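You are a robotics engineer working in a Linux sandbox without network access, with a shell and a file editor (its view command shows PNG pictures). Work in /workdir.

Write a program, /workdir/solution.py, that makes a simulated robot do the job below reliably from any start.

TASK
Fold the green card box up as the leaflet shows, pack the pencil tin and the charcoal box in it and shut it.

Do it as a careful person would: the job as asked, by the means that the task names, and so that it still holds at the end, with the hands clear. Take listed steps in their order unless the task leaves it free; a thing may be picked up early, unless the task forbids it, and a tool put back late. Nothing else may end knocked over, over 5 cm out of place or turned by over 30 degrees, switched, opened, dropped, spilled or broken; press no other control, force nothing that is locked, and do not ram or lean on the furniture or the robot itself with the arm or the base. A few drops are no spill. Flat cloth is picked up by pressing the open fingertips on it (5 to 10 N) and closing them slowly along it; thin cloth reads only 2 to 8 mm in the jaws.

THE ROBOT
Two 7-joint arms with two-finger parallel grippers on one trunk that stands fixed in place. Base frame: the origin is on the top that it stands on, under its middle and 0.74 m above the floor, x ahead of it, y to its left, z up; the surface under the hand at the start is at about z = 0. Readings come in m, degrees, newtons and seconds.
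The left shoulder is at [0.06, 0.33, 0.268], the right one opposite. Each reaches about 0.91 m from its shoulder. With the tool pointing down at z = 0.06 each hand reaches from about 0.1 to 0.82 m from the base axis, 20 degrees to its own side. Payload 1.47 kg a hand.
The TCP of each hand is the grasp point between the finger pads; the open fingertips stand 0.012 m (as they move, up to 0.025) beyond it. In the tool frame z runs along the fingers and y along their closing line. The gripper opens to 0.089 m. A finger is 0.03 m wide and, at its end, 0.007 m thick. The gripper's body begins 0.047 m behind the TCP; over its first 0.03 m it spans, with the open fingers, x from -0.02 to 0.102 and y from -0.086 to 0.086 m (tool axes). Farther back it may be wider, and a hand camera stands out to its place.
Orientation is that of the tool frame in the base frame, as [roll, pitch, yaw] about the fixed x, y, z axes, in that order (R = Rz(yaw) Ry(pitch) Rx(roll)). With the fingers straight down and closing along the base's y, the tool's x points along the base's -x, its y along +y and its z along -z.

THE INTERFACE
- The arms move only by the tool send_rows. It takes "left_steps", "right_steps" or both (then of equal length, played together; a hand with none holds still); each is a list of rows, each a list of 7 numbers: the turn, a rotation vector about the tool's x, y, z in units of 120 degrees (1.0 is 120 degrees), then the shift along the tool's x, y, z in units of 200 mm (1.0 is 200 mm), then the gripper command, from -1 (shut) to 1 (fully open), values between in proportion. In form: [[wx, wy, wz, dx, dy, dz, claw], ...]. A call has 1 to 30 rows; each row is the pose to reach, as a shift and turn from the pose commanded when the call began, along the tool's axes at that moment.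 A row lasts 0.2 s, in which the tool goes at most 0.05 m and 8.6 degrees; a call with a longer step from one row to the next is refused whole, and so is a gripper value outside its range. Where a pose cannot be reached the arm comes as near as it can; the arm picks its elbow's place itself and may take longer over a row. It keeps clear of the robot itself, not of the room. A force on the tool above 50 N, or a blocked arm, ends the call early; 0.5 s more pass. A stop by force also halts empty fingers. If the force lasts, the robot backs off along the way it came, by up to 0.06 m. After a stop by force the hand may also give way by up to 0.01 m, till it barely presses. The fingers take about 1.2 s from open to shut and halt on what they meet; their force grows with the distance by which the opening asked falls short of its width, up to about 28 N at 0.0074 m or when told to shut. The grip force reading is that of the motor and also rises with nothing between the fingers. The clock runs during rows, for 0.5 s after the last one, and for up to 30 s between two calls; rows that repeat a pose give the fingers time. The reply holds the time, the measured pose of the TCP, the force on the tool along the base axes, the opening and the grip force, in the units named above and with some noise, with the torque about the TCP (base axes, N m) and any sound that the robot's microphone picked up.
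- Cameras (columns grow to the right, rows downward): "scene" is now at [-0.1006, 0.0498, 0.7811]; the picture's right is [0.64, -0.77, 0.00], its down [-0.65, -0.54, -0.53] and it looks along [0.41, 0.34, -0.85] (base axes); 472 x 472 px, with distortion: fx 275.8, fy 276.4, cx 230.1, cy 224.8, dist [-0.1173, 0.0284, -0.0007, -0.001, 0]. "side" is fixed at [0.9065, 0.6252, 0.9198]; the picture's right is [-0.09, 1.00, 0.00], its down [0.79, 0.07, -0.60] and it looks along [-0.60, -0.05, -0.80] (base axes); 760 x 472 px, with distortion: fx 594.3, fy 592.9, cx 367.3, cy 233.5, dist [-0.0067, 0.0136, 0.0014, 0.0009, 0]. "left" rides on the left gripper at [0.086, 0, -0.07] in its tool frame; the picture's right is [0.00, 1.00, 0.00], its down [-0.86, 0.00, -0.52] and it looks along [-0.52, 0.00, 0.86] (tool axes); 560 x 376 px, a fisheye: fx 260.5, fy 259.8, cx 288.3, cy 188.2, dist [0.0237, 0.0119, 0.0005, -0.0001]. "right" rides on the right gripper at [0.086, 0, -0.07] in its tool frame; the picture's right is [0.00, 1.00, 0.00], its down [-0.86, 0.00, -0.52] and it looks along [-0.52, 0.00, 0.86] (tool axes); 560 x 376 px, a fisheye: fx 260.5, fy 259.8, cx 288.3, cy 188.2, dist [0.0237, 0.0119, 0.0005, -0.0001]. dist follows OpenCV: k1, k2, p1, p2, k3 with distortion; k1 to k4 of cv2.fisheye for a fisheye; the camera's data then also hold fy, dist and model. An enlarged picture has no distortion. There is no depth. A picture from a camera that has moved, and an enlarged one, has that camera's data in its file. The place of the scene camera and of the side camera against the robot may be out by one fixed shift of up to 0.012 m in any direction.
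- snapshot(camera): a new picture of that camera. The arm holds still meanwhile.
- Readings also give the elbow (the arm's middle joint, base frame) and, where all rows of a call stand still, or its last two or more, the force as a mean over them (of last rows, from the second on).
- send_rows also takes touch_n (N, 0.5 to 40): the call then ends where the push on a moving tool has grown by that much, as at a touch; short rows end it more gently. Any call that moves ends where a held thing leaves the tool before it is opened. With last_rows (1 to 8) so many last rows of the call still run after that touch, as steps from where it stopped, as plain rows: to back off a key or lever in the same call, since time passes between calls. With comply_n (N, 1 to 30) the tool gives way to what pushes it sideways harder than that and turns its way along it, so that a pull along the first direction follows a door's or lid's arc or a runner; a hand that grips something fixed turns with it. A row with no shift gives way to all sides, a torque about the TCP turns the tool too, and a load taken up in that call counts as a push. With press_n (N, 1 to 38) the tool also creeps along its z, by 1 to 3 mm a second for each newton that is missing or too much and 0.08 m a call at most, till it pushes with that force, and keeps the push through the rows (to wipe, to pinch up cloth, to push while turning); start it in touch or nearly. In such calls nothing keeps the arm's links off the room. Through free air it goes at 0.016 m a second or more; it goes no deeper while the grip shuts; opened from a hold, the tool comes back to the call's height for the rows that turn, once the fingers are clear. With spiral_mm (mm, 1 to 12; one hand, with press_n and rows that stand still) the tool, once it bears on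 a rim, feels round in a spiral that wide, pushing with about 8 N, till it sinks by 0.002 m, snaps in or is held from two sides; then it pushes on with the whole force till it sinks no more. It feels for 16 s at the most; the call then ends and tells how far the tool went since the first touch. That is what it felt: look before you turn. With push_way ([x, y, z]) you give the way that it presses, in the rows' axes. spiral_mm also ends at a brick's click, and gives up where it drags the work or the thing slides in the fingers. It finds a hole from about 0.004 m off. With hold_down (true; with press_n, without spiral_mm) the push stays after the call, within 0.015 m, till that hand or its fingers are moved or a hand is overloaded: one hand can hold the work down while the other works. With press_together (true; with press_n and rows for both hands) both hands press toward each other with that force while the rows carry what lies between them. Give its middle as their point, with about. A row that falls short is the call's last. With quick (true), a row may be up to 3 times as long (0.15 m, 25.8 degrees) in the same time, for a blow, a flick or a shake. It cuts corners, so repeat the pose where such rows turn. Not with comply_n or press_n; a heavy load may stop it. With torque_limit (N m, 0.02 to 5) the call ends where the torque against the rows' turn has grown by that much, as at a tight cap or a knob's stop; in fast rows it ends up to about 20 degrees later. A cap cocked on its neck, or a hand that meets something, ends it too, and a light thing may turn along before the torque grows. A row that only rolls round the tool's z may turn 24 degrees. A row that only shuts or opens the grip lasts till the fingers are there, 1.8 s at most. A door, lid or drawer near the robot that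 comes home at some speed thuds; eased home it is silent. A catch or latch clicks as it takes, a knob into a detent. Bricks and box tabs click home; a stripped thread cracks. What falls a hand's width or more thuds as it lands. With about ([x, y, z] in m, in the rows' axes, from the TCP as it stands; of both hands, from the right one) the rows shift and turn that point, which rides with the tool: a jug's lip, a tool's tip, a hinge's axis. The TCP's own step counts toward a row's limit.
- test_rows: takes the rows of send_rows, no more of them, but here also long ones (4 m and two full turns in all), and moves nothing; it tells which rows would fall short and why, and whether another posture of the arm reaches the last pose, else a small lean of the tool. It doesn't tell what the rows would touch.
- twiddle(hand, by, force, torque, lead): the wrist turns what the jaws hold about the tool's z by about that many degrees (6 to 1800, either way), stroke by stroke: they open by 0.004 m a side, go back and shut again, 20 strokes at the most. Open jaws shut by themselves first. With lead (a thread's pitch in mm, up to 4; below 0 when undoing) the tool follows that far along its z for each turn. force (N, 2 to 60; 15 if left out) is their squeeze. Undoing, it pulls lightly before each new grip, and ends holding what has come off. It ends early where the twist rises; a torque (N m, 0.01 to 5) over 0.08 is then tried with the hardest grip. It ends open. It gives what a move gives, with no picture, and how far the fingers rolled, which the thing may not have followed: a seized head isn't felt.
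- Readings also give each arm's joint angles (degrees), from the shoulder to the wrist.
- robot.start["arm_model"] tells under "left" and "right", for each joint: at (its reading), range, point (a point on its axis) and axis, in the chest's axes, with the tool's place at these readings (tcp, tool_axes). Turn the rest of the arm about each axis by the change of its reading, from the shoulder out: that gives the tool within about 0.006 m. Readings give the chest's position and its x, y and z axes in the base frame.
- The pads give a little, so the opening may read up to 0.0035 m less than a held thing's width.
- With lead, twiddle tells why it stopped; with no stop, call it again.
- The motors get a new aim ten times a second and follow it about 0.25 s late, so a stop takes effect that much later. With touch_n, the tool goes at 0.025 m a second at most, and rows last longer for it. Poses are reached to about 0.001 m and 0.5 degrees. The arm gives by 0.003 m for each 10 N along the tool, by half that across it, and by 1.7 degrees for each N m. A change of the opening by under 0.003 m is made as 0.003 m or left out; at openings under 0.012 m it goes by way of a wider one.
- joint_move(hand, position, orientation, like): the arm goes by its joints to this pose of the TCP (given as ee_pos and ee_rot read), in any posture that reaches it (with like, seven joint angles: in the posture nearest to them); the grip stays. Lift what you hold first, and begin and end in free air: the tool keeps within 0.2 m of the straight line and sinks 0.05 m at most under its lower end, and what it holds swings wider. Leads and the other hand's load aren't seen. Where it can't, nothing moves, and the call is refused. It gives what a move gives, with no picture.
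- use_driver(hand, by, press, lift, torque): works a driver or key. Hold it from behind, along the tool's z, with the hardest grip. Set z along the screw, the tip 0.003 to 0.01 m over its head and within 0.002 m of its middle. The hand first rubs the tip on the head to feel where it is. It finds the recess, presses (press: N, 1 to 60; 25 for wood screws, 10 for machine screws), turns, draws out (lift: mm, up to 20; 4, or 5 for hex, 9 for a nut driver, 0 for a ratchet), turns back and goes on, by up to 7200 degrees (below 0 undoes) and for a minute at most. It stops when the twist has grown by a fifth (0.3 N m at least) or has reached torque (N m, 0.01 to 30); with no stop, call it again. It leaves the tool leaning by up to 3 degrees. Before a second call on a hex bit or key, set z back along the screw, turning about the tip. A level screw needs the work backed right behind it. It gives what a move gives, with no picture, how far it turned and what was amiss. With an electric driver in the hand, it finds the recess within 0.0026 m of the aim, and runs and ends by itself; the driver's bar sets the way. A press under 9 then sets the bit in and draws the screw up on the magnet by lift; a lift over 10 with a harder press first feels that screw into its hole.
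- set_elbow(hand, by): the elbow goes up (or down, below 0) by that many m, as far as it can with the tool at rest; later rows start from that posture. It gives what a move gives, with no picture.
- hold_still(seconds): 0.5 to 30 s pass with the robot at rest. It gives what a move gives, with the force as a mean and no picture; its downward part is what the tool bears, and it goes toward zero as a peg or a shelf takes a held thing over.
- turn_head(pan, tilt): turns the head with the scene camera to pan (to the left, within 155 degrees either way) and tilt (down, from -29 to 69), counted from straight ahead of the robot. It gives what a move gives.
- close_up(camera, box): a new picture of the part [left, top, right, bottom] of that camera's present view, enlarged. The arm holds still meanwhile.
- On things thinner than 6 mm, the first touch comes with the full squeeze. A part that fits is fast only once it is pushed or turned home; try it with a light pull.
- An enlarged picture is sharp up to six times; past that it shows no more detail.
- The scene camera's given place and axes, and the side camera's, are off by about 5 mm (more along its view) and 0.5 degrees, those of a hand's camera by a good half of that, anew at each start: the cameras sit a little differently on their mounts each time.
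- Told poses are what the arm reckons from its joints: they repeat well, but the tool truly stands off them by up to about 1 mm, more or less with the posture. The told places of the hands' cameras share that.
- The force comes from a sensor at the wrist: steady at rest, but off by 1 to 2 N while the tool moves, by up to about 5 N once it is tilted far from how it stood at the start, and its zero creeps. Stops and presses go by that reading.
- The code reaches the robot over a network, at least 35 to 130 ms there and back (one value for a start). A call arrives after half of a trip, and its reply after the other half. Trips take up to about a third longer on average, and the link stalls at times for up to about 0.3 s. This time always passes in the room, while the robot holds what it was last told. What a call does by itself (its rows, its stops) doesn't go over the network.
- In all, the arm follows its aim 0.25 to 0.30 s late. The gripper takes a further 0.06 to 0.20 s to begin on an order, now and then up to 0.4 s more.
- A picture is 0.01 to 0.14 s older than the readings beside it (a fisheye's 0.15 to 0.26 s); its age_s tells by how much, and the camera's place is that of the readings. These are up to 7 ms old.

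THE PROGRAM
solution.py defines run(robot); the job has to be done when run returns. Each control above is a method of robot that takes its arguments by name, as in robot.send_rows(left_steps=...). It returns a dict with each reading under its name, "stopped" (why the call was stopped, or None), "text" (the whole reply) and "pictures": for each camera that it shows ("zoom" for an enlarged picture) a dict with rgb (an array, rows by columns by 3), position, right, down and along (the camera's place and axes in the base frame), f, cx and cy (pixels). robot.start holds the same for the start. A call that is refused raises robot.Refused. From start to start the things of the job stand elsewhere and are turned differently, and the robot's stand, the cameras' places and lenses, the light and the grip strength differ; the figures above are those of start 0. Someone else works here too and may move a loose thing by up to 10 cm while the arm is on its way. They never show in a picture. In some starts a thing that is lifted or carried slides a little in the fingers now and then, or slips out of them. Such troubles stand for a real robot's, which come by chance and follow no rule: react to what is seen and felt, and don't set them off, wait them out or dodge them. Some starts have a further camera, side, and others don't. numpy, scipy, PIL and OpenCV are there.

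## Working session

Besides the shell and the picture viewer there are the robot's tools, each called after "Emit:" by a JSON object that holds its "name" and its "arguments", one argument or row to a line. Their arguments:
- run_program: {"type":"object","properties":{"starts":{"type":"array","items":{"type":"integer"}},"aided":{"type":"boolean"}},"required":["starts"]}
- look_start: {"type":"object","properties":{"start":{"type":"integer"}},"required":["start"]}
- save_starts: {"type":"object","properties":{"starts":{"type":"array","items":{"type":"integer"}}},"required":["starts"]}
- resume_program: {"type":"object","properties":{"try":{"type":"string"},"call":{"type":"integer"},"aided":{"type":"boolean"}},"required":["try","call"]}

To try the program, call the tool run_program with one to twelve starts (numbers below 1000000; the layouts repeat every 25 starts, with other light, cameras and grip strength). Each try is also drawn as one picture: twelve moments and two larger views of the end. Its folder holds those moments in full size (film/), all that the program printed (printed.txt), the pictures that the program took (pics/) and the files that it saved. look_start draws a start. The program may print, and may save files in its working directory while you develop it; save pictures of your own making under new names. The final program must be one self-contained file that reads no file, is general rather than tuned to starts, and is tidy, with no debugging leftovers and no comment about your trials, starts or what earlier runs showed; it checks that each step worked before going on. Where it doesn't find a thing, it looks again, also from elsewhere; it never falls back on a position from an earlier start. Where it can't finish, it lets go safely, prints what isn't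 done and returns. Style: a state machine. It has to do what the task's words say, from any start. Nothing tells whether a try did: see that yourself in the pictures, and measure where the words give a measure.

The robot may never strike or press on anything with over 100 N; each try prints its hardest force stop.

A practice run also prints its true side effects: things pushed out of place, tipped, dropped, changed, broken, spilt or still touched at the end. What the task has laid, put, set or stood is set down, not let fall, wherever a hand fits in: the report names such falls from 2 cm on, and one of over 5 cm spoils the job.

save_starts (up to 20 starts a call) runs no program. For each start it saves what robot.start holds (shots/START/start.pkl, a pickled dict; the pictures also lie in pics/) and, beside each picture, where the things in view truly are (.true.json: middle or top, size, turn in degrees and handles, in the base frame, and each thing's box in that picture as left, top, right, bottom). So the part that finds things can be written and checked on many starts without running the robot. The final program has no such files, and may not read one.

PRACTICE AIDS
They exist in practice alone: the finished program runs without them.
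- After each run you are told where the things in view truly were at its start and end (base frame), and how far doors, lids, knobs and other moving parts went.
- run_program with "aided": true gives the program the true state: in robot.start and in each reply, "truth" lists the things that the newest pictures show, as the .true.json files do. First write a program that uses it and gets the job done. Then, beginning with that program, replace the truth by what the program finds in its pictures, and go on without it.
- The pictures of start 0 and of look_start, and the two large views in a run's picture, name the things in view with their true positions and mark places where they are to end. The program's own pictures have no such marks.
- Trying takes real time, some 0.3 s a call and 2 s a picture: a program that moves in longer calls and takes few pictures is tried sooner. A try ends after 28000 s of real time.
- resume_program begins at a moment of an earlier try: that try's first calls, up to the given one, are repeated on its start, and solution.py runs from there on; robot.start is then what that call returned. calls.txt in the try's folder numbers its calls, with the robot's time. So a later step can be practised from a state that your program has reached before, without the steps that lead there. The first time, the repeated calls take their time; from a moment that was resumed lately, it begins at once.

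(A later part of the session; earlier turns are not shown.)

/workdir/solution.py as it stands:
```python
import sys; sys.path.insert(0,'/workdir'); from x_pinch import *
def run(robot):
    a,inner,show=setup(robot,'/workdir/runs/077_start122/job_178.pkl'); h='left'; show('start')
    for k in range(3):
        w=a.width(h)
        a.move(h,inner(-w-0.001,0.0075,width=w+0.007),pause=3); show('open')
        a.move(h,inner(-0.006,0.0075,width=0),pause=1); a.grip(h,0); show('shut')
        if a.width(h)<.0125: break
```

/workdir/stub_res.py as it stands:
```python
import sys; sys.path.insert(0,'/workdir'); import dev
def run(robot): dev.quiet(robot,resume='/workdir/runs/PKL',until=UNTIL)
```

```bash
cd /workdir && cat src/30_plan*
```

```text
# ---------------------------------------------------------------------------------- where to work

STEADY, WORKING = 0, 1
HOLD_TILT, HOVER = 47, 0.085
ENOUGH, AMPLE = 0.012, 0.024
MOVE_COST = 0.15
SIGN = {"right": 1, "left": -1}
TRAY = {"front wall": 89.5, "wall top": 84, "inner wall": 95,
        **{f"{side} {part}": 89.5 for side in SIGN for part in ("side", "front ear")}}
OPEN = {"back wall": 44, "lid": 12}
SHUT = {"back wall": 88, "lid": 94, "flap": 86}


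class Need:
    """Fingertip points (x, y, z and maybe a tilt about x, in the box's frame) that a hand must reach,
    turned in one of these ways."""

    def __init__(self, role, width, turns, *points, offset=np.eye(4)):
        self.role, self.width, self.turns, self.points = role, width, turns, np.array([p[:3] for p in points])
        self.poses = np.array([[tip(rx(sum(p[3:])) @ R, p[:3], width) @ offset for p in points] for R in turns])


class Stage:
    """The room that a piece of work takes: the creases that it sets, points that must lie on the table,
    and the hands' needs, that of a steady hand first."""

    def __init__(self, result, firm, *needs):
        self.result, self.needs = result, needs
        self.firm = np.vstack([rectangle(0.16, 0.16), np.reshape(firm, (-1, 3))])


def upright(*cameras):
    return [down(camera) for camera in cameras]


def holding(y, way, leans, lead=0.0):
    """The lower edge of the shut fingertips on the card at y. The hand leans about a point that lies lead behind them."""
    y, z = y - lead * sin(HOLD_TILT) * sin(way), lead * cos(HOLD_TILT)
    return Need(STEADY, 0, [leaning(way + lean, HOLD_TILT) for lean in leans], (0, y, z), (0, y, z + 0.08), offset=shift(x=0.015, z=lead))


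def lid_finger(tilt):
    return [leaning(way, tilt, camera) for way in (-90, -100, -80, -110, -70) for camera in (90, -90)]


def work_stages():
    """name: the ways in which that step can be done."""
    straight, wide = (0, 8, -8, 16, -16), (0, 15, -15, 30, -30, 45, -45)
    between_ears = holding(0.064, -90, straight, 0.03)
    stages = {
        "front wall": [Stage(TRAY, [(0, -0.205, 0)], between_ears,
                             Need(WORKING, 0.045, upright(0, 180), (0, -0.176, 0), (0, -0.07, 0.005),
                                  (0, -0.158, 0.068, 38), (0, -0.06, 0.043, 38), (0, -0.075, HOVER)))],
        "flap": [Stage({"flap": 58}, [(0, 0.34, 0)], holding(0.19, 90, wide + (60, -60, 75, -75, 90, -90)),
                       Need(WORKING, 0.03, upright(0, 180), (0, 0.321, 0, -5), (0, 0.25, 0.03, -16), (0, 0.28, 0.09, -16)))],
        "back wall": [Stage(OPEN, [],
                            Need(STEADY, 0.035, upright(0, 180), (0, FRONT_WALL_Y, 0.03), (0, FRONT_WALL_Y, 0.03, 12)),
                            Need(WORKING, 0, lid_finger(50), (0, 0.35, 0.015), (0, 0.165, 0.135), (0, 0.085, 0.04)))],
        "lid": [Stage(SHUT, [], Need(STEADY, 0, [leaning(90, 25, 180)], (0, -0.13, 0.04), (0, -0.08, 0.055, -15)),
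                      Need(WORKING, 0, lid_finger(45), (0, 0.22, 0.08), (0, 0.08, 0.125), (0, 0.015, 0.06)))],
    }
    for name, y in PACKED_Y.items():
        stages[name] = [Stage({}, [], Need(WORKING, 0.06, upright(0, 180), (0, y, 0.008), (0, y, 0.09)))]
    for side, s in SIGN.items():
        leans = np.array([0, 10, -10, 20, 30, 40, 50, 60]) * s
        stages[f"{side} side"] = [
            Stage({f"{side} side": 88, f"{side} front ear": -20, f"{side} back ear": -20}, [(s * 0.155, end * 0.02, 0)],
                  holding(end * 0.058, end * -90, end * leans),
                  Need(WORKING, 0.06, upright(end * -90), (s * 0.118, end * 0.02, 0), (s * 0.02, end * -0.035, 0.02),
                       (s * 0.118, end * 0.02, HOVER)))
            for end in (1, -1)]
        stages[f"{side} wing"] = [
            Stage({f"{side} wing": 92}, [(s * 0.14, y, 0), (0, 0.28, 0)], holding(y + end * 0.027, end * -90, end * leans[:n]),
                  Need(WORKING, 0.04, upright(end * -90), (s * 0.116, y, 0), (s * 0.03, y - end * 0.05, 0.015),
                       (s * 0.116, y, HOVER)))
            for end, y, n in ((1, 0.235, 8), (-1, 0.205, 4))]
        for ear, end, holds in (("back", 1, [holding(0.262, -90, wide), holding(-0.058, 90, straight)]),
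                                ("front", -1, [between_ears])):
            sweep = Need(WORKING, 0, upright(0, 180, -90), (s * 0.115, end * 0.12, 0.01), (s * 0.05, end * 0.055, 0.01),
                         (s * 0.125, end * 0.05, 0.05), (s * 0.05, end * 0.095, 0.075))
            stages[f"{side} {ear} ear"] = [Stage({f"{side} {ear} ear": 92}, hold.points[0] * [1, 1.1, 0], hold, sweep) for hold in holds]
    return stages


STAGES = work_stages()


def wall_grips(angles):
    """The poses (in the box's frame) at which a hand can take the box by a wall that stands."""
    grips = []
    if angles["inner wall"] > 80:
        grips += [tip(R, (x, FRONT_WALL_Y, 0.03)) for x in (0, 0.03, -0.03) for R in upright(0, 180)]
    for side, s in SIGN.items():
        if angles[f"{side} side"] > 75 and angles["back wall"] < 20:
            grips += [tip(R, (s * 0.0865, y, 0.03)) for y in (0, 0.04, -0.04) for R in upright(-90, 90)]
    return np.array(grips)


def edge_pushes():
    """Where a push turns the flat blank: a frame on its edge with x inward, the point that it turns about, and which way."""
    middle, gyration, pushes = np.array([0, 0.06, 0]), 0.145, []
    edges = ((123, 245, 180), (123, 195, 180), (71, 305, 197), (134, -100, 180), (136, -50, 180), (82, -168, 180), (110, -137, 90))
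    for (x, y, way), s in itertools.product(edges, (1, -1)):
        edge = flat((s * x / 1000, y / 1000, 90 + s * (way - 90)))
        lever = np.cross(edge[:3, 3] - middle, edge[:3, 0])[2]
        pushes.append((edge, middle + gyration ** 2 / lever * edge[:3, 1], np.sign(lever)))
    return pushes


# Where the open fingertips can press on the flat blank, the most central first.
DRAG_SPOTS = np.array([(x, y, CARD) for y in (0, 0.05, -0.05, 0.1, -0.1, 0.15, 0.2, -0.145, 0.245, 0.285)
                       for x in (0, 0.035, -0.035, 0.09, -0.09) if abs(x) < 0.04 or abs(y) < 0.11])


def in_parts(function, places, size=2000):
    return np.concatenate([function(places[i:i + size]) for i in range(0, max(len(places), 1), size)])


def chain(successors, node):
    """A node and those that follow it in a tree of shortest ways."""
    return [node] + (chain(successors, successors[node]) if successors[node] >= 0 else [])


def card_room(room, card, firm, places):
    """The room that the card has toward the furniture and the table's edge, and what stands up toward the robot."""
    B = flat(places)
    return np.minimum.reduce([room.to_furniture(apply(B, card)).min(-1) - 0.003, room.on_table(apply(B, firm)).min(-1) + 0.005,
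                              room.to_robot(apply(B, card[card[:, 2] > 0.015])).min(-1, initial=1) + 0.005])


def rate(room, stage, card, hands, places):
    """For each place, the room (up to AMPLE) that a stage has there, then the best turn for each of its needs."""
    B, rating = flat(places), np.zeros((len(places), 1 + len(stage.needs)))
    score = rating[:, 0]
    score[:] = np.minimum(card_room(room, card, stage.firm, places), AMPLE)
    steady = np.zeros((len(places), len(hand_balls(0)) + ARM_BALLS, 3))
    for k, need in enumerate(stage.needs):
        best = np.full(len(places), -1.0)
        in_reach = norm(apply(B, need.points) - SHOULDER[hands[need.role]] * [1, 1, 0]).max(-1) < (0.75 if need.turns[0][2, 2] < -0.99 else 0.88)
        for j, poses in enumerate(need.poses):
            rows = np.nonzero((score > 0) & (best < score) & in_reach)[0]
            centres, radii, free = room.fit(hands[need.role], B[rows, None] @ poses, need.width)
            free = np.minimum(free.min(-1), score[rows])
            if k:
                mine, other = (centres[free > 0], radii), (steady[rows[free > 0], None], radii)
                arms_apart = np.minimum(apart(some(mine, 0, ARM_BALLS), other), apart(some(mine, ARM_BALLS), some(other, 0, ARM_BALLS)))
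                free[free > 0] = np.minimum(free[free > 0], arms_apart.min(-1) - room.caution)
            better = free > best[rows]
            best[rows[better]], rating[rows[better], 1 + k] = free[better], j
            if need.role == STEADY:
                steady[rows[better]] = centres[better, 0]
        score[:] = best
    return rating


def grip_room(room, grips, places):
    """The room that the best grip of either hand has at each place."""
    B, best = flat(places), np.full(len(places), -1.0)
    for hand, grip in itertools.product(HANDS, grips):
        rows = np.nonzero((best < AMPLE) & (norm(places[:, :2] - SHOULDER[hand][:2]) < 0.82))[0]
        best[rows] = np.maximum(best[rows], room.fit(hand, B[rows] @ grip, 0.035)[2])
    return best


def drag_room(room, places):
    """The room that the best spot for drawing the flat blank has at each place."""
    cells = np.round(apply(flat(places), DRAG_SPOTS) / 0.02)
    cells, index = np.unique(cells[..., 0] + 1j * cells[..., 1], return_inverse=True)
    spots = 0.02 * np.c_[cells.real, cells.imag, 0 * cells.real]
    free = grip_room(room, [tip(R, (0, 0, CARD)) for R in upright(0, 90, 180, -90)], spots)
    return np.minimum(free, room.on_table(spots) - 0.04)[index].reshape(len(places), -1).max(-1) - 0.01


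def near_item(name, places, points, radii=0.0):
    """How near these points or balls come to a loose thing at each of its places."""
    def nearest(part):
        outside = abs(apply(np.linalg.inv(flat(part)), points)) - np.array(ITEMS[name]) * [0.5, 0.5, 1]
        return (norm(np.maximum(outside, 0)) - radii).min(-1)

    return in_parts(nearest, places, 200)


def near_items(card, items, places):
    """How near the card, at each of its places, comes to the loose things (name: place)."""
    nearest = np.ones(len(places))
    for name, place in items.items():
        x, y, _ = coordinates(np.linalg.inv(flat(place)), apply(flat(places), card))
        nearest = np.minimum(nearest, np.maximum(abs(x) - ITEMS[name][0] / 2, abs(y) - ITEMS[name][1] / 2).min(-1))
    return nearest


class Map:
    """The places that the box can be slid to from where it is, each with the cost of the way there."""

    def __init__(self, room, angles, items, start, reach, turn):
        grips, card = wall_grips(angles), card_points(angles, 0.05)
        step = np.array([0.02, 0.02, 7.5] if turn else [0.01, 0.01, 7.5])
        half = np.round([reach, reach, turn] / step).astype(int)
        cells = np.argwhere(np.ones(2 * half + 1))
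        places = start + (cells - half) * step
        inside = (room.on_table(places * [1, 1, 0]) > 0.03) & (room.to_leaflet(places * [1, 1, 0]) > 0.07)
        cells, places = cells[inside], places[inside]
        free = in_parts(lambda part: card_room(room, card, rectangle(0.15, 0.15), part), places)
        origin = np.argmin(norm((places - start) / step))
        least = min(0, free[origin] - 0.002)
        rows = np.nonzero(free > least)[0]
        handled = in_parts(lambda part: grip_room(room, grips, part), places[rows]) if len(grips) else drag_room(room, places[rows])
        free[rows] = np.minimum(free[rows], handled)
        keep = (free > least) | (np.arange(len(free)) == origin)
        cells, self.places, free, origin = cells[keep], places[keep], free[keep], keep[:origin].sum()
        blocked = in_parts(lambda part: near_items(card, items, part), self.places) < 0.02
        toll = 1 + 3 * np.clip(1 - free / AMPLE, 0, 3) + 2 * blocked
        a, b = cKDTree(cells).query_pairs(1.8, output_type="ndarray").T
        lengths = norm((self.places[a] - self.places[b]) * [1, 1, 0.002 if len(grips) else 0.004]) * (toll[a] + toll[b]) / 2
        graph = coo_matrix((lengths, (a, b)), (len(cells), len(cells)))
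        self.cost, self.previous = dijkstra(graph, directed=False, indices=origin, return_predecessors=True)
        self.cost = 0.5 * np.log1p(self.cost / 0.5) + MOVE_COST * blocked
        self.step = step * (half > 0)

    def route(self, node):
        return self.places[chain(self.previous, node)[::-1]]


class Station:
    """A step's stage at the best of some places, with its hands (steady, working) and how each is turned."""

    def __init__(self, room, angles, name, stage, hands, places):
        self.name, self.stage, self.hands = name, stage, hands
        self.card = np.vstack([card_points(angles, 0.05), card_points({**angles, **stage.result}, 0.05)])
        rating = in_parts(lambda part: rate(room, stage, self.card, hands, part), places)
        self.rooms, best = rating[:, 0], np.argmax(rating[:, 0])
        self.place, self.room, self.route = places[best], rating[best, 0], places[best, None]
        self.turns = [need.turns[int(j)] for need, j in zip(stage.needs, rating[best, 1:])]
        self.poses = [need.poses[int(j)] for need, j in zip(stage.needs, rating[best, 1:])]

    def room_for(self, name, places):
        """How far a loose thing at these places is from the box on its route, and from the hands at their work."""
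        card = apply(flat(np.vstack([self.route[:-1:3], self.place])), self.card).reshape(-1, 3)
        nearest = near_item(name, places, card)
        for need, poses in zip(self.stage.needs, self.poses):
            balls = hand_balls(need.width)
            centres = apply(flat(self.place) @ poses, balls[:, :3]).reshape(-1, 3)
            nearest = np.minimum(nearest, near_item(name, places, centres, np.tile(balls[:, 3], len(poses))))
        return nearest


def stations(room, angles, names, places):
    return [Station(room, angles, name, stage, (OTHER[hand], hand), places)
            for name in names for stage in STAGES[name] for hand in HANDS]


def cramped(room):
    """What too little room is worth, as a way to slide the box."""
    return np.where(room > 0, 10 * (AMPLE - room) + 80 * np.maximum(ENOUGH - room, 0), np.inf)


def find_station(room, angles, items, place, names, later):
    """A station for one of these steps that has room, takes little moving of the box and suits the later steps too."""
    here = stations(room, angles, names, place[None])
    best = max(here, key=lambda station: station.room)
    if best.room >= ENOUGH:
        return best
    ranges = ((0.16, 45), (0.3, 75), (1.1, 195)) if len(wall_grips(angles)) else ((0.16, 0), (0.3, 0), (1.1, 120))
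    for reach, turn in ranges:
        area = Map(room, angles, items, place, reach, turn)
        found = stations(room, angles, names, area.places)
        costs = np.array([area.cost + cramped(station.rooms) for station in found])
        if costs.min() < 2 * reach + 0.1:
            break
    if MOVE_COST + costs.min() >= cramped(best.room):
        if best.room <= 0:
            raise Failed(f"found no place with room for the {names[0]}")
        return best
    cost = costs.min(0)
    if reach > 1 and "front wall" in later:
        roomy = np.max([other.rooms for other in stations(room, {**angles, **TRAY}, ["front wall"], area.places)], 0)
        cost += 2 * cKDTree(area.places[roomy >= roomy.max() - 0.008, :2]).query(area.places[:, :2])[0] * (roomy.max() > 0)
    nodes = np.nonzero(cost < cost.min() + 3 * MOVE_COST)[0]
    for name in (names[1:] and names) + later[:3]:
        if len(nodes):
            nodes = nodes[np.max([other.rooms for other in stations(room, angles, [name], area.places[nodes])], 0) > ENOUGH + 0.004]
            cost[nodes] -= MOVE_COST
    node = np.argmin(cost)
    best, route = found[np.argmin(costs[:, node])], area.route(node)
    around = np.array(list(itertools.product((0, -0.3, 0.3), repeat=3))) * area.step
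    best = Station(room, angles, best.name, best.stage, best.hands, route[-1] + around)
    best.route = np.vstack([route, best.place])
    return best
```

```bash
cd /workdir && cat src/40_arms*
```

```text
# ---------------------------------------------------------------------------------- moving the arms

# The room that a travelling arm keeps: to its limits and the robot; hand and elbow to the leaflet, then to the walls;
# to the table and what is on it; hand and elbow to the other arm.
MARGINS = np.array([0.008, 0.014, 0.022, 0.022, 0.02, 0.02, 0.012, 0.014, 0.028, 0.028])
DRIFT = 0.03
LOAD, LOAD_RADIUS = np.array([(x, 0, 0.005) for x in (-0.045, 0, 0.045)]), 0.028


def polar(hand, M):
    """A pose as azimuth, radius and height about the shoulder, the fingers' lean (two numbers) and their roll."""
    offset = M[:3, 3] - SHOULDER[hand]
    R = rz(-heading(offset)) @ M[:3, :3]
    lean = unit(np.cross(-UP, R[:, 2])) * np.degrees(np.arccos(np.clip(-R[2, 2], -1, 1)))
    return np.array([heading(offset), norm(offset[:2]), M[2, 3], lean[0], lean[1], heading(spin(lean).T @ R[:, 0])])


def from_polar(hand, q):
    azimuth, radius, height, _, _, roll = q.T
    position = np.stack([radius * cos(azimuth), radius * sin(azimuth), height], -1) + SHOULDER[hand] * [1, 1, 0]
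    return pose(rz(azimuth) @ spin(q[:, 3:] * [1, 1, 0]) @ down(roll), position)


def rows_between(a, b):
    """About how many rows it takes from one polar pose to another."""
    azimuth, radius, height, lean_x, lean_y, roll = (b - a).T
    length = np.sqrt((np.radians(azimuth) * (a + b).T[1] / 2) ** 2 + radius ** 2 + height ** 2)
    return np.maximum(length / 0.038, np.sqrt(lean_x ** 2 + lean_y ** 2 + (azimuth + roll) ** 2) / 7.6) + 0.1 * length / 0.038


def drift(hand, M, joints, planned):
    """How far apart the arm's links are in two postures for one pose."""
    return norm(posture(hand, M, 0, joints)[0] - posture(hand, M, 0, planned)[0]).max()


def sag(hand, M, joints):
    """How much the elbow has to rise to be where the plans reckon with, or None if it needn't."""
    planned = solve(hand, M)
    rise = np.diff(links(hand, np.array([joints, planned]))[:, 3, 3, 2])[0]
    return max(rise + 0.003, 0.01) if drift(hand, M, joints, planned) > (DRIFT if rise > -0.001 else 4 * DRIFT) else None


class Arms:
    """Both arms: their last readings and orders, straight moves, and ways round what stands in the room."""

    def __init__(self, robot):
        self.robot, self.reading = robot, robot.start
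        self.aim = {hand: self.pose(hand) for hand in HANDS}
        self.opening = {hand: self.width(hand) for hand in HANDS}
        self.room, self.clutter = None, None
        self.busy, self.loaded = None, None
        self.random = np.random.default_rng(0)

    def call(self, control, **arguments):
        try:
            reply = getattr(self.robot, control)(**arguments)
        except self.robot.Refused as refusal:
            raise Failed(f"{control} was refused: {refusal}") from refusal
        self.reading = {**self.reading, **reply}
        return reply

    def pose(self, hand):
        turn = Rotation.from_euler("xyz", self.reading[f"{hand}_ee_rot"], degrees=True)
        return pose(turn.as_matrix(), self.reading[f"{hand}_ee_pos"])

    def width(self, hand):
        return self.reading[f"{hand}_gripper_width"]

    def force(self, hand):
        return np.array(self.reading[f"{hand}_ft_force"])

    def joints(self, hand):
        return np.array(self.reading[f"{hand}_joint angles"]) * MIRROR[hand]

    def balls(self, hand):
        return posture(hand, self.pose(hand), self.width(hand), self.joints(hand))[:2]

    def wait(self, seconds):
        self.call("hold_still", seconds=float(seconds))

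    def row(self, hand, goal, width):
        aim = self.aim[hand]
        step = aim[:3, :3].T @ (goal[:3, 3] - aim[:3, 3])
        return np.r_[turn_between(aim, goal) / 120, step / 0.2, np.clip(width / 0.0445 - 1, -1, 1)]

    def move(self, hand, *waypoints, step=0.04, turn=8.0, pause=0, **options):
        """Goes straight through poses or (pose, opening) pairs. Tells whether touch_n ended the move."""
        track, start, opening = [], self.aim[hand], self.opening[hand]
        for waypoint in waypoints:
            goal, width = waypoint if isinstance(waypoint, tuple) else (waypoint, opening)
            distance, angle = gap(start, goal)
            n = int(np.ceil(max(distance / step, angle / turn, abs(width - opening) / 0.015, 1) - 1e-6))
            track += [(between(start, goal, i / n), opening + (width - opening) * i / n) for i in range(1, n + 1)]
            start, opening = goal, width
        track += [(start, opening)] * pause
        for _ in range(len(track) + 5):
            rows = list(itertools.takewhile(lambda r: abs(r).max() <= 1, (self.row(hand, *entry) for entry in track[:30])))
            reply = self.call("send_rows", **{f"{hand}_steps": np.array(rows).tolist()}, **options)
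            stopped, done = reply["stopped"], len(rows)
            if stopped and (number := re.search(r"row (\d+)", stopped)):
                done = min(int(number.group(1)), done)
            self.aim[hand], self.opening[hand] = track[done - 1]
            if any("out of reach" in key for key in reply) and gap(self.aim[hand], self.pose(hand))[0] > 0.006:
                self.aim[hand] = self.pose(hand)
                raise Cramped(f"the {hand} arm falls short")
            if stopped or "press_n" in options:
                self.aim[hand] = self.pose(hand)
            if stopped and "touch_n" in options and "as much as" in stopped:
                return True
            if stopped and ("left the tool" not in stopped or hand == self.loaded):
                raise Failed(f"the {hand} arm was stopped: {stopped}")
            track = track[done - 1 if stopped else done:]
            if not track:
                return False
        raise Failed(f"the {hand} arm keeps being stopped")

    def arrive(self, hand, tolerance=0.0012):
        """Makes sure, in free air, that the hand is where it was sent."""
        goal = self.aim[hand]
        for attempt in range(4):
            distance, angle = gap(self.pose(hand), goal)
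            if distance < tolerance * max(1, attempt) and angle < 0.7 * max(1, attempt):
                return
            if attempt == 0:
                self.wait(0.5)
                continue
            self.aim[hand] = self.pose(hand)
            if attempt == 3 or distance > 0.05:
                raise Cramped(f"the {hand} hand doesn't get to where it was sent")
            self.move(hand, goal, step=0.01, pause=2)

    def straighten(self, hand):
        """Brings a sunken elbow back up."""
        for _ in range(6):
            before = self.joints(hand)
            if rise := sag(hand, self.aim[hand], before):
                self.call("set_elbow", hand=hand, by=float(rise))
            if drift(hand, self.aim[hand], self.joints(hand), before) < 0.01:
                return

    def grip(self, hand, width):
        self.move(hand, (self.aim[hand], width), pause=2)
        return self.width(hand)

    def lift(self, hand, height, step=0.02):
        """Straight up to a TCP at least that high, as far as the arm can."""
        with contextlib.suppress(Cramped):
            self.move(hand, shift(z=max(0, height - self.aim[hand][2, 3])) @ self.aim[hand], step=step)
        self.aim[hand] = self.pose(hand)

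    def clearance(self, hand, poses, width, clutter, others, joints=None):
        """For each pose, the room left in each of the respects that MARGINS lists; others is a set of balls or None."""
        centres, radii, gaps = self.room.gaps(hand, poses, width, joints)
        tool = some((centres, radii), LOWER_BALLS)
        if hand == self.loaded:
            load = apply(poses, LOAD)
            tool = np.hstack([tool[0], load]), np.r_[tool[1], [LOAD_RADIUS] * len(LOAD)]
            gaps[:, 1:3] = np.minimum(gaps[:, 1:3], np.stack([self.room.to_robot(load), self.room.to_furniture(load)], -1).min(1) - LOAD_RADIUS)
        return np.c_[gaps, (tool[0][..., 2] - tool[1]).min(-1), apart(tool, (clutter, 0.005 + 0.12 * np.maximum(clutter[:, 2] - 0.06, 0))),
                     np.transpose([apart(part, others) if others else np.ones(len(poses))
                                   for part in (tool, some((centres, radii), 0, LOWER_BALLS))])]

    def scatter(self, ends, count):
        """Random polar poses near two ends and between them, some with the arm drawn in."""
        random, scale = self.random, np.linspace(0.05, 1, count) ** 0.7
        nearer = random.integers(0, 2, count)
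        poses = ends[nearer] + random.random((count, 1)) ** 2 * (ends[1 - nearer] - ends[nearer]) * 0.6
        poses += random.normal(size=poses.shape) * scale[:, None] * [14, 0, 0, 5, 5, 25]
        poses[:, 1] += scale * (random.uniform(0.2, 0.6, count) - poses[:, 1]) * (random.random(count) < 0.6)
        poses[:, 2] = np.minimum(poses[:, 2] + scale * random.uniform(0, 0.35, count), max(TRAVEL_Z, ends[:, 2].max()))
        erect, in_plane, rolled = random.random((3, count)) < scale ** 0.5 / 2
        poses[erect, 3:5] *= 0.3
        poses[in_plane, 3], poses[in_plane, 4] = 0, ends[nearer[in_plane], 4]
        poses[rolled, 5] = ends[np.argmax(abs(ends[:, 4])), 5]
        low, high = ends.min(0), ends.max(0)
        poses[::8] = random.uniform([low[0], 0.17, 0.19, 0, 0, low[5] - 40], [high[0], 0.23, TRAVEL_Z, 0, 0, high[5] + 40], poses[::8].shape)
        return poses

    def way(self, hand, goal, width, others, care=1.0):
        """A short way to the goal that keeps clear, or None, as legs: poses and the joint angles at their end.
        It is sought in a net of random poses."""
        ends, clutter = np.array([self.aim[hand], goal]), self.clutter()
        at_ends = self.clearance(hand, ends, width, clutter, others, np.array([self.joints(hand), solve(hand, goal)]))
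        nodes = np.array([polar(hand, M) for M in ends])
        twist = max(35 / care ** 2, abs(self.joints(hand) - solve(hand, ends[0]))[3:].max() + 10)

        def keeps_clear(poses, joints=None, grace=0.0):
            away = norm(poses[:, None, :3, 3] - ends[:, :3, 3])
            needed = np.minimum(care * MARGINS, (at_ends - 0.003 + 0.12 * care ** 2 * away[..., None]).min(1))
            return (self.clearance(hand, poses, width, clutter, others, joints) >= needed - grace).all(-1)

        def leg(a, b, joints):
            """The poses from node a to node b and the joint angles at its end, if the arm gets there in good posture."""
            poses = from_polar(hand, np.linspace(nodes[a], nodes[b], 2 * int(rows_between(nodes[a], nodes[b]) + 1) + 1))
            if not keeps_clear(poses[1::3], grace=0.03).all():
                return None
            joints = np.array(list(itertools.accumulate(poses[1:], lambda seed, M: solve(hand, M, seed), initial=joints)))
            planned = solve(hand, poses[-1])
            if abs(joints[-1] - planned)[3:].max() < twist and keeps_clear(poses, joints).all():
                return list(poses[2::2]), planned if sag(hand, poses[-1], joints[-1]) else joints[-1]
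            return None

        def free(polars):
            return in_parts(lambda part: keeps_clear(from_polar(hand, part), grace=0.002), polars, 300)

        if direct := leg(0, 1, self.joints(hand)):
            return [direct]
        for count in (500, 2500):
            more = self.scatter(nodes[:2], count)
            nodes = np.vstack([nodes, more[free(more)]])
            effort = rows_between(nodes[:, None], nodes) * (1 + (hand == self.loaded) * 10 * (nodes[:, 2:3] + nodes[:, 2]))
            near = effort <= np.sort(effort)[:, :12].max(1)
            near[:2] = effort[:2] <= np.sort(effort[:2])[:, :50].max(1, keepdims=True)
            a, b = np.nonzero(np.triu(near | near.T, 1))
            net = np.zeros_like(effort)
            net[a, b] = effort[a, b] * free((nodes[a] + nodes[b]) / 2)
            for _ in range(25):
                onward = dijkstra(net, directed=False, indices=1, return_predecessors=True)[1]
                path, joints, node = [], self.joints(hand), 0
                while onward[node] >= 0:
                    step = next(((n, found) for n in chain(onward, node)[:0:-1] if (found := leg(node, n, joints))), None)
                    if not step:
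                        net[node, onward[node]] = net[onward[node], node] = 0
                        break
                    node, (_, joints) = step
                    path.append(step[1])
                if node == 1:
                    return path
                if onward[0] < 0:
                    break
        return None

    def follow(self, hand, legs, width):
        """Tells whether the hand got to the end; it stops where its joints aren't as the next leg was planned."""
        for poses, joints in legs:
            self.move(hand, (poses[0], width), *poses[1:], step=0.025 if hand == self.loaded else 0.045, turn=8.4)
            self.straighten(hand)
            if abs(self.joints(hand) - joints).max() > 15 and poses is not legs[-1][0]:
                return False
        self.arrive(hand)
        return True

    def go(self, hand, goal, width, care):
        """Tells whether the hand got to the goal on a way that keeps clear."""
        for _ in range(8):
            legs = self.way(hand, goal, max(width, self.width(hand)), self.balls(OTHER[hand]), care)
            if not legs or self.follow(hand, legs, width):
                return bool(legs)
        return False

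    def give_way(self, hand, balls, shunned=None):
        """Takes the arm to a near resting pose that is clear of these balls and the other arm, and far from the shunned ones."""
        now, width, other = polar(hand, self.aim[hand]), self.opening[hand], self.balls(OTHER[hand])
        rests = np.array(list(itertools.product(MIRROR[hand][0] * np.arange(-135, 76, 10), (0.25, 0.32, 0.4, 0.5, 0.6),
                                                (0.2, TRAVEL_Z), [0], [0], {np.clip(now[5], -140, 140), now[5] / 2})))
        poses = from_polar(hand, rests)
        good = np.nonzero((self.clearance(hand, poses, width, self.clutter(), other) > MARGINS + 0.003).all(-1))[0]
        away, far = (in_parts(lambda part: apart(posture(hand, part, width), them), poses[good], 50) for them in (balls, shunned or balls))
        effort = (0.3 * rows_between(now, rests[good]) + 200 * np.maximum(0.08 - np.minimum(away, far), 0)
                  + 0.12 * np.maximum(MIRROR[hand][0] * rests[good, 0], 0) + self.random.random(len(good)))
        for i, care in zip(good[away > 0.015][np.argsort(effort[away > 0.015])][::4], (1.0, 1.0, 0.8, 0.8, 0.6)):
            if self.go(hand, poses[i], width, care):
                return
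        raise Cramped(f"the {hand} arm finds nowhere to rest")

    def make_room(self, hand, poses, width, passing=()):
        """An idle other arm gives way to the hand at these poses, and as far as it can to those that the hand is passing."""
        other, swept = OTHER[hand], []
        for part in (poses, [*poses, *passing]):
            centres, radii, _ = posture(hand, np.array(part), width)
            swept.append((centres.reshape(-1, 3), np.tile(radii, len(centres))))
        if other != self.busy and apart(swept[1], self.balls(other)) < MARGINS[-1]:
            self.give_way(other, *swept)

    def travel(self, hand, goal, width, then=()):
        """Takes the hand to the goal. An idle other arm gives way, also to the poses that then follow."""
        wide, passing = max(width, self.width(hand)), []
        for care in (1.0, 0.8, 0.6):
            self.aim[hand] = self.pose(hand)
            with contextlib.suppress(Cramped):
                self.make_room(hand, [goal, *then], wide, passing)
                if self.go(hand, goal, width, care):
                    return
                passing = [M for poses, _ in self.way(hand, goal, wide, None) or [] for M in poses]
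        raise Cramped(f"the {hand} arm finds no clear way")
```

```bash
cd /workdir && cat src/55_eyes*; cat ed.py; cat fakes.sh; cat res.sh; cat lg.sh
```

```text
# ---------------------------------------------------------------------------------- keeping track

TABLE_DEPTH = 0.75
ROUGH, FINE = 0.004, 0.0013


def page_points(scale, spacing=0.03):
    return rim(LEAFLET.mean(0) + (LEAFLET - LEAFLET.mean(0)) * scale, spacing)[0]


def item_shape(name):
    length, width, height = ITEMS[name]
    on = [rim(rectangle(length - inset, width - inset, z), spacing)[0]
          for inset, z, spacing in ((0.008, height, 0.014), (0.008, 0.005, 0.035), (0.028, height, 0.01))]
    return np.vstack(on), rim(rectangle(length + 0.026, width + 0.026, height / 2), 0.02)[0]


def card_shape(angles):
    edge = np.nonzero(OUTLINE.cut & (OUTLINE.points[:, 2] == 0))[0][::4]
    beside = OUTLINE.points[edge] + 0.012 * OUTLINE.outward[edge]
    return card_points(angles, 0.08, inset=0.004), beside[(OUTLINE.panel_at(beside) < 0) & (max(angles.values()) < 10)]


def near_edge(shots):
    """A pose on the table's edge behind the robot, with y across the table."""
    def step(lines):
        strips = [[(x, side * y, 0) for x in np.arange(-0.9, 0.9, 0.04) for y in (0.008, 0.025)] for side in (1, -1)]
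        table, floor = (sum(shot.evidence("table", apply(flat(lines), strip)) for shot in shots) for strip in strips)
        return (np.maximum(table, 0) * np.maximum(-floor, 0)).sum(-1)

    lines = np.array([place_of(flat((0, 0, yaw)) @ shift(y=-back)) for yaw in range(-180, 1, 2) for back in np.arange(0.05, 0.5, 0.01)])
    lines = lines[apply(np.linalg.inv(flat(lines)), list(SHOULDER.values()))[..., 1].min(-1) > 0.04]
    scores = in_parts(step, lines, 300)
    return flat(lines[scores > 0.97 * scores.max()].mean(0)) if scores.max() > 8 else None


def table_places(table, step, turns):
    places = np.array([(x, y, 0) for x in np.arange(-0.4, 1, step) for y in np.arange(-1, 1, step)])
    across = coordinates(np.linalg.inv(table), places)[1]
    places = places[(across > 0) & (across < TABLE_DEPTH) & (norm(places) < 1.05)]
    return np.vstack([places + [0, 0, yaw] for yaw in turns])


def page_border(shots, places, widths=(0.003, 0.006)):
    """For each place of the leaflet, how much of its page's border the pictures show there."""
    points, along = rim(LEAFLET, 0.015)
    outward = np.cross(along, unit(np.cross(*np.diff(LEAFLET[:3], axis=0))))
    inside, outside = (np.array([shot.evidence("leaflet", apply(flat(places), points + side * width * outward))
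                                 for shot in shots for width in widths]) for side in (-1, 1))
    return (np.maximum(inside, 0) * np.maximum(-outside, 0)).sum(0).mean(-1) / len(widths)


def fit_page(shots, place, reach=(0.03, 5)):
    """The leaflet's place near this one that suits the pictures best, and how much of its border they show."""
    for step in ((0.015, 5), (0.005, 1.5), (0.0015, 0.5)):
        places = grid(place, reach, step)
        scores = in_parts(lambda part: page_border(shots, part, np.array([0.5, 1]) * (step[0] + 0.004)), places, 500)
        place, reach = places[np.argmax(scores)], step
    return place, scores.max()


def find_leaflet(shots, table):
    """The leaflet's place, or None: a white page on the table that faces the robot and has green pictures on it."""
    places = table_places(table, 0.04, range(0, 360, 15))
    places = places[(Room.to_robot(apply(flat(places), page_points(1, 0.1))).min(-1) > 0.03) & (dot(flat(places)[:, :3, 1], places * [1, 1, 0]) > 0)]
    pictures, found = np.vstack([page_points(scale, 0.015) for scale in np.arange(0.1, 0.9, 0.1)]), []
    for place, _ in locate(shots[2:], "leaflet", (page_points(0.94), page_points(1.1)), places, (0.04, 15), 8):
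        place, score = locate(shots, "leaflet", (page_points(0.97), page_points(1.04)), grid(place, (0.04, 6), (0.01, 2)), (0.01, 2))[0]
        if 0.04 < max((shot.evidence("card", apply(flat(place), pictures)) > 0).mean() for shot in shots[2:]) < 0.5:
            found.append((place, score))
    place, score = max(found, key=lambda entry: entry[1], default=(None, 0))
    return place if score > 0.45 else None


class Eyes:
    """What is known of the box and the loose things, and the looks that keep it up to date."""

    def __init__(self, arms):
        self.arms, arms.clutter = arms, self.solid_points
        self.place, self.angles, self.items = None, dict.fromkeys(PANELS, 0.0), {}
        self.mounts, self.covariance = np.zeros(12), np.diag(SPREADS ** 2)
        self.taken, self.tied, self.page = set(), None, None

    def box(self):
        """The box's pose; while a hand holds it, it goes where that hand goes."""
        if not self.tied:
            return flat(self.place)
        hand, position = self.tied
        return flat(self.place + (self.arms.pose(hand)[:3, 3] - position) * [1, 1, 0])

    def tie(self, hand):
        if self.place is not None:
            self.place = place_of(self.box())
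        self.tied = (hand, self.arms.pose(hand)[:3, 3]) if hand else None

    def state(self):
        return np.r_[place_of(self.box()), list(self.angles.values()), self.mounts]

    def knows_camera(self, hand):
        return np.diag(self.covariance)[MOUNT[hand]][3:].max() < 0.0015 ** 2

    def loose(self):
        return {name: place for name, place in self.items.items() if name not in self.taken}

    def solid_points(self, without=None, above=-1.0, spacing=0.03):
        points = [np.array([[9.0, 0, 0.05]])]
        if self.place is not None:
            points.append(apply(self.box(), card_points(self.angles, spacing)))
        points += [apply(flat(place), rim(rectangle(*ITEMS[name]), 0.02)[0]) for name, place in self.loose().items() if name != without]
        return np.vstack([part[part[:, 2] > above] for part in points])

    # -- taking pictures

    def robot_balls(self):
        """Balls that cover the robot and its load."""
        sets = [fixed_balls(), *map(self.arms.balls, HANDS)]
        if self.arms.loaded:
            sets.append((apply(self.arms.pose(self.arms.loaded), LOAD), np.full(len(LOAD), LOAD_RADIUS)))
        return joined(*sets)

    def with_leaflet(self, balls):
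        if not self.arms.room:
            return balls
        page = apply(self.arms.room.leaflet, np.vstack([page_points(scale) for scale in (0.9, 0.7, 0.5, 0.3, 0.1)]))
        return joined(balls, (page, np.full(len(page), 0.024)))

    def shot(self, camera):
        shot = Shot(self.arms.call("snapshot", camera=camera)["pictures"][camera], self.robot_balls(), camera if camera in HANDS else None)
        shot.balls, shot.camera = self.with_leaflet(shot.robot), camera_of(shot, np.r_[np.zeros(ANGLES.stop), self.mounts])
        return shot

    def sight(self, M, points, screens):
        """From 0 to 1, how well the camera of a hand at this pose sees the points."""
        camera = M @ HAND_CAMERA
        x, y, z = coordinates(np.linalg.inv(camera), points)
        seen = (abs(np.arctan2(x, z)) < 0.95) & (abs(np.arctan2(y, z)) < 0.66) & ~hidden(camera[:3, 3], points, screens)
        return (seen * np.minimum(1, 0.2 / norm(points - camera[:3, 3])) ** 0.5).mean()

    def glance(self, points):
        """Pictures from the hands that see something of the points from where they are."""
        return [self.shot(hand) for hand in HANDS if self.sight(self.arms.pose(hand), points, self.with_leaflet(self.robot_balls())) > 0.12]

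    def view(self, points, earlier=()):
        """Takes a free hand to where its camera sees the points well, and otherwise than in the earlier shots."""
        arms, options, count, random = self.arms, [], 400, self.arms.random
        middle, size = points.mean(0), norm(points - points.mean(0)).max()
        for hand in (hand for hand in HANDS if hand != arms.busy):
            width, other = arms.opening[hand], arms.balls(OTHER[hand])
            lean = np.maximum(0, random.uniform(-40, 40, count))
            R = rz(heading(middle - SHOULDER[hand])) @ ry(-lean) @ down(random.uniform(-140, 140, count) * cos(2 * lean))
            aims = middle + random.normal(0, 0.05, (count, 3)) * [1, 1, 0]
            distance = random.uniform(0.18, 0.3 + size, (count, 1))
            poses = pose(R, aims - distance * (R @ HAND_CAMERA[:3, 2]) - R @ HAND_CAMERA[:3, 3])
            poses = poses[(poses[:, 2, 3] > 0.1) & (poses[:, 2, 3] < TRAVEL_Z)]
            free = arms.clearance(hand, poses, width, self.solid_points(), other if arms.busy else None)
            for M in poses[(free > MARGINS + 0.005).all(-1)]:
                mine = posture(hand, M, width)[:2]
                worth = self.sight(M, points, joined(fixed_balls(), other, mine)) - 0.3 * (apart(mine, other) < MARGINS[-1])
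                worth += 0.2 * (self.knows_camera(hand) or any(shot.hand == hand for shot in earlier))
                worth += 0.005 * min([70] + [gap(shot.told, M @ HAND_CAMERA)[1] for shot in earlier if shot.hand])
                options.append((worth - 0.004 * rows_between(polar(hand, arms.aim[hand]), polar(hand, M)), hand, M))
        for _, hand, M in sorted(options, key=lambda option: -option[0])[:20:5]:
            try:
                arms.travel(hand, M, arms.opening[hand])
                return self.shot(hand)
            except Cramped:
                continue
        raise Failed("no hand finds a place to look from")

    # -- finding things

    def survey(self):
        """Finds the table's edge, the leaflet and the blank with the head's camera, then looks closely at all things."""
        arms, shots = self.arms, [self.shot(camera) for camera in (*HANDS, "scene")]
        pan, tilt = arms.reading["head pan, tilt"]
        for turn in (35, -35, 70, -70, None):
            table = near_edge(shots[2:])
            leaflet = None if table is None else find_leaflet(shots, table)
            if leaflet is not None:
                break
            if turn is None:
                raise Failed("the table and the leaflet are not to be seen")
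            arms.call("turn_head", pan=float(np.clip(pan + turn, -150, 150)), tilt=float(min(tilt, 60)))
            shots.append(self.shot("scene"))
        arms.room = Room(table, TABLE_DEPTH, flat(leaflet))
        for shot in shots:
            shot.balls = self.with_leaflet(shot.robot)
        self.page = fit_page(shots[-1:], leaflet)[0]
        self.place_leaflet(shots[:2])
        self.place = locate(shots, "card", card_shape(self.angles), table_places(table, 0.04, range(0, 360, 15)), (0.04, 15), 6)[0][0]
        arms.room.covers(apply(self.box(), rectangle(0.27, 0.37)))
        self.spot_items(shots)
        shots += self.look_at_box(within=0.0008, shots=shots[:2])
        if not self.place_leaflet([shot for shot in dict.fromkeys(shots) if shot.hand]):
            self.place_leaflet([self.view(apply(arms.room.leaflet, page_points(1)))])
        for name in ITEMS:
            if name not in self.items:
                self.find_item(name, shots)

    def place_leaflet(self, shots):
        """Tells whether these pictures from the hands show the leaflet well, and takes its place from them."""
        place, shown = fit_page(shots, place_of(self.arms.room.leaflet))
        if shown > 0.3:
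            self.arms.room.leaflet = flat(place)
        return shown > 0.3

    def watch_leaflet(self):
        """Takes note of it if the head's camera no longer sees the leaflet where it did."""
        room, shots = self.arms.room, [self.shot("scene")]
        place, shown = fit_page(shots, self.page, (0.105, 30))
        if shown > max(0.2, 0.1 + page_border(shots, self.page)):
            room.leaflet, self.page = flat(place) @ np.linalg.inv(flat(self.page)) @ room.leaflet, place

    def track(self, shots, worked, slack):
        """Fits the box to the pictures: from where it should be, else from wherever nearby there is green in its shape."""
        def fit_from(state, slack, loose=(), **options):
            doubt = np.zeros(len(SPREADS))
            doubt[PLACE], doubt[ANGLES], doubt[[CREASE[name] for name in loose]] = slack * SPREADS[PLACE], SPREADS[ANGLES], 5
            return Fit(shots, state, self.covariance + np.diag(doubt ** 2), **options)

        state, creases = self.state(), sets_of(worked)[0] if worked else []
        loose = creases[:1] if worked == "front wall" else creases
        fit = fit_from(state, slack, loose)
        if not fit.sure() or fit.spreads[:2].max() > ROUGH or fit.found.mean() < 0.72:
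            places = np.vstack([grid(state[PLACE] + [0, 0, turn], (0.14, 40), (0.02, 10)) for turn in (0, 180)[:1 + (state[ANGLES].max() < 10)]])
            for place, _ in locate(shots, "card", card_shape(self.angles), places, (0.02, 10), 2):
                other = fit_from(np.r_[place, state[PLACE.stop:]], slack + 1, loose)
                fit = other if other.score > fit.score + 8 else fit
        if worked:
            for start in (fit.state, state):
                other = fit_from(swing(shots, start, worked), slack, creases, reaches=(9, 6, 4, 3, 3))
                fit = other if other.score > fit.score + 6 else fit
                if norm(fit.state[:2] - state[:2]) < 0.005:
                    break
        return fit

    def look_at_box(self, worked=None, within=ROUGH, slack=1.0, shots=None, views=4):
        """Finds the box to within that distance, and the angles of the creases that were worked on. Returns its shots.
        Without further views it only makes the best of what the hands see from where they are."""
        for attempt in range(views + 1):
            points = apply(self.box(), np.vstack([card_points(self.angles, 0.06), card_points(self.angles, 0.008, [worked or "floor"])]))
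            shots = shots + [self.view(points, shots)] if attempt else shots or self.glance(points)
            if not shots:
                continue
            fit = self.track(shots, worked, slack)
            if not fit.sure() and attempt and len(shots) > 1 and (last := self.track(shots[-1:], worked, slack)).sure():
                fit, shots = last, shots[-1:]
            if not fit.sure():
                continue
            self.tie(self.tied and self.tied[0])
            self.place = fit.state[PLACE]
            shown = not worked or (fit.spreads[CREASE[worked]] < 2.5 and fit.count(worked)[0] > max(3, fit.count(worked)[1])
                                   and abs(fit.state[CREASE[worked]] - self.angles[worked]) < 15)
            self.angles.update({name: fit.state[CREASE[name]] for name in (sets_of(worked)[0] if worked else [])})
            if fit.spreads[:2].max() < within and fit.spreads[2] < 500 * within and shown or attempt > 2:
                self.mounts, self.covariance = fit.state[ANGLES.stop:], fit.covariance.copy()
                self.covariance[ANGLES] = self.covariance[:, ANGLES] = 0
                self.spot_items(shots)
                return shots
        if views:
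            raise Failed("the box is not to be seen")
        return shots

    def spot_items(self, shots):
        """Takes note of the loose things that these pictures show."""
        for name in ITEMS:
            if name not in self.taken:
                self.spot_item(name, shots, self.items.get(name), 0.72, 0.72)

    def spot_item(self, name, shots, near=None, least=0.52, least_there=0.05):
        """Tells whether one of the pictures shows the thing, near that place or anywhere, and takes note of it.
        Right at that place a lesser likeness will do, as glare may wash out a part of it."""
        room, found = self.arms.room, []
        places = table_places(np.linalg.inv(room.table), 0.02, range(0, 180, 30)) if near is None else grid(near, (0.14, 90), (0.02, 30))
        places = places[(room.to_leaflet(places * [1, 1, 0]) > 0.015) & (room.to_robot(places * [1, 1, 0]) > 0.01)]
        for shot in shots:
            eye = shot.camera[:3, 3]
            if len(steep := places[norm(places[:, :2] - eye[:2]) < 1.6 * eye[2]]):
                place, score = locate([shot], name, item_shape(name), steep, (0.02, 30), 3)[0]
                there = near is not None and np.less(gap(flat(place), flat(near)), (0.015, 12)).all()
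                if score > (least_there if there else least):
                    found.append((score - 0.3 * norm(eye - place * [1, 1, 0]), place))
        if found:
            self.items[name] = max(found, key=lambda entry: entry[0])[1]
            room.covers(apply(flat(self.items[name]), rectangle(*ITEMS[name][:2])))
        return bool(found)

    def find_item(self, name, shots):
        """Looks for a thing all over the table, each time at the nearest part that the pictures haven't shown."""
        room, last = self.arms.room, self.items.get(name, self.place) * [1, 1, 0]
        spots = table_places(np.linalg.inv(room.table), 0.03, [0])
        spots = spots[(room.to_furniture(spots) > 0.03) & (room.to_robot(spots) > 0.02)]
        for _ in range(7):
            if self.spot_item(name, shots):
                return
            shown = sum(shot.evidence("anything", spots) * np.minimum(1, 0.3 / norm(spots - shot.camera[:3, 3])) ** 2 for shot in shots)
            spot = spots[np.argmin(norm(spots - last) + 0.5 * np.minimum(shown, 2))]
            shots = shots + [self.view(spots[norm(spots - spot) < 0.12], shots)]
        raise Failed(f"the {name} is not to be seen")

def sub(path, old, new):
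    path='/workdir/src/'+[f for f in __import__('os').listdir('/workdir/src') if f.startswith(str(path))][0]
    s=open(path).read()
    assert s.count(old)==1, (path, old[:80], s.count(old))
    open(path,'w').write(s.replace(old,new))
def cut(path, a, b, new):
    path='/workdir/src/'+[f for f in __import__('os').listdir('/workdir/src') if f.startswith(str(path))][0]
    s=open(path).read()
    assert s.count(a)==1, (path, a, s.count(a))
    i=s.index(a); j=s.index(b,i) if b else len(s)
    open(path,'w').write(s[:i]+new+s[j:])
#!/bin/bash
# fakes.sh layouts... : run on the kinematic stand-in, two at a time
cd /workdir; export OMP_NUM_THREADS=1 OPENBLAS_NUM_THREADS=1
echo $@ | tr ' ' '\n' | xargs -P2 -I{} sh -c 'timeout 2500 python fake.py {} > /tmp/f{}.txt 2>&1'
for n in $@; do echo "== $n" $(grep -c '^# [0-9]' /tmp/f$n.txt) states; grep -E '^# (TROUBLE|CRASH|END)' /tmp/f$n.txt | cut -c1-110; done
#!/bin/bash
# res.sh run call until : solution.py that resumes that pickle
sed "s#PKL#$1/job_$(printf %03d $2).pkl#; s#UNTIL#${3:+\"}${3:-None}${3:+\"}#" stub_res.py > solution.py; cat solution.py
#!/bin/bash
# lg.sh run from to : calls of a log; lg.sh run : headlines
if [ -z "$2" ]; then grep '^#' /workdir/runs/$1/log.txt | sed 's/ room=/ r/; s/^# //' | cut -c1-130; else awk -v a=$2 -v b=$3 '{n=($1=="#")?last:$1; last=n; if(n>=a&&n<=b) print}' /workdir/runs/$1/log.txt | sed 's/  */ /g; s/ send / /; s/<crease//; s/\[ /[/g; s/ \]/]/g' | cut -c1-${4:-150}; fi
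```

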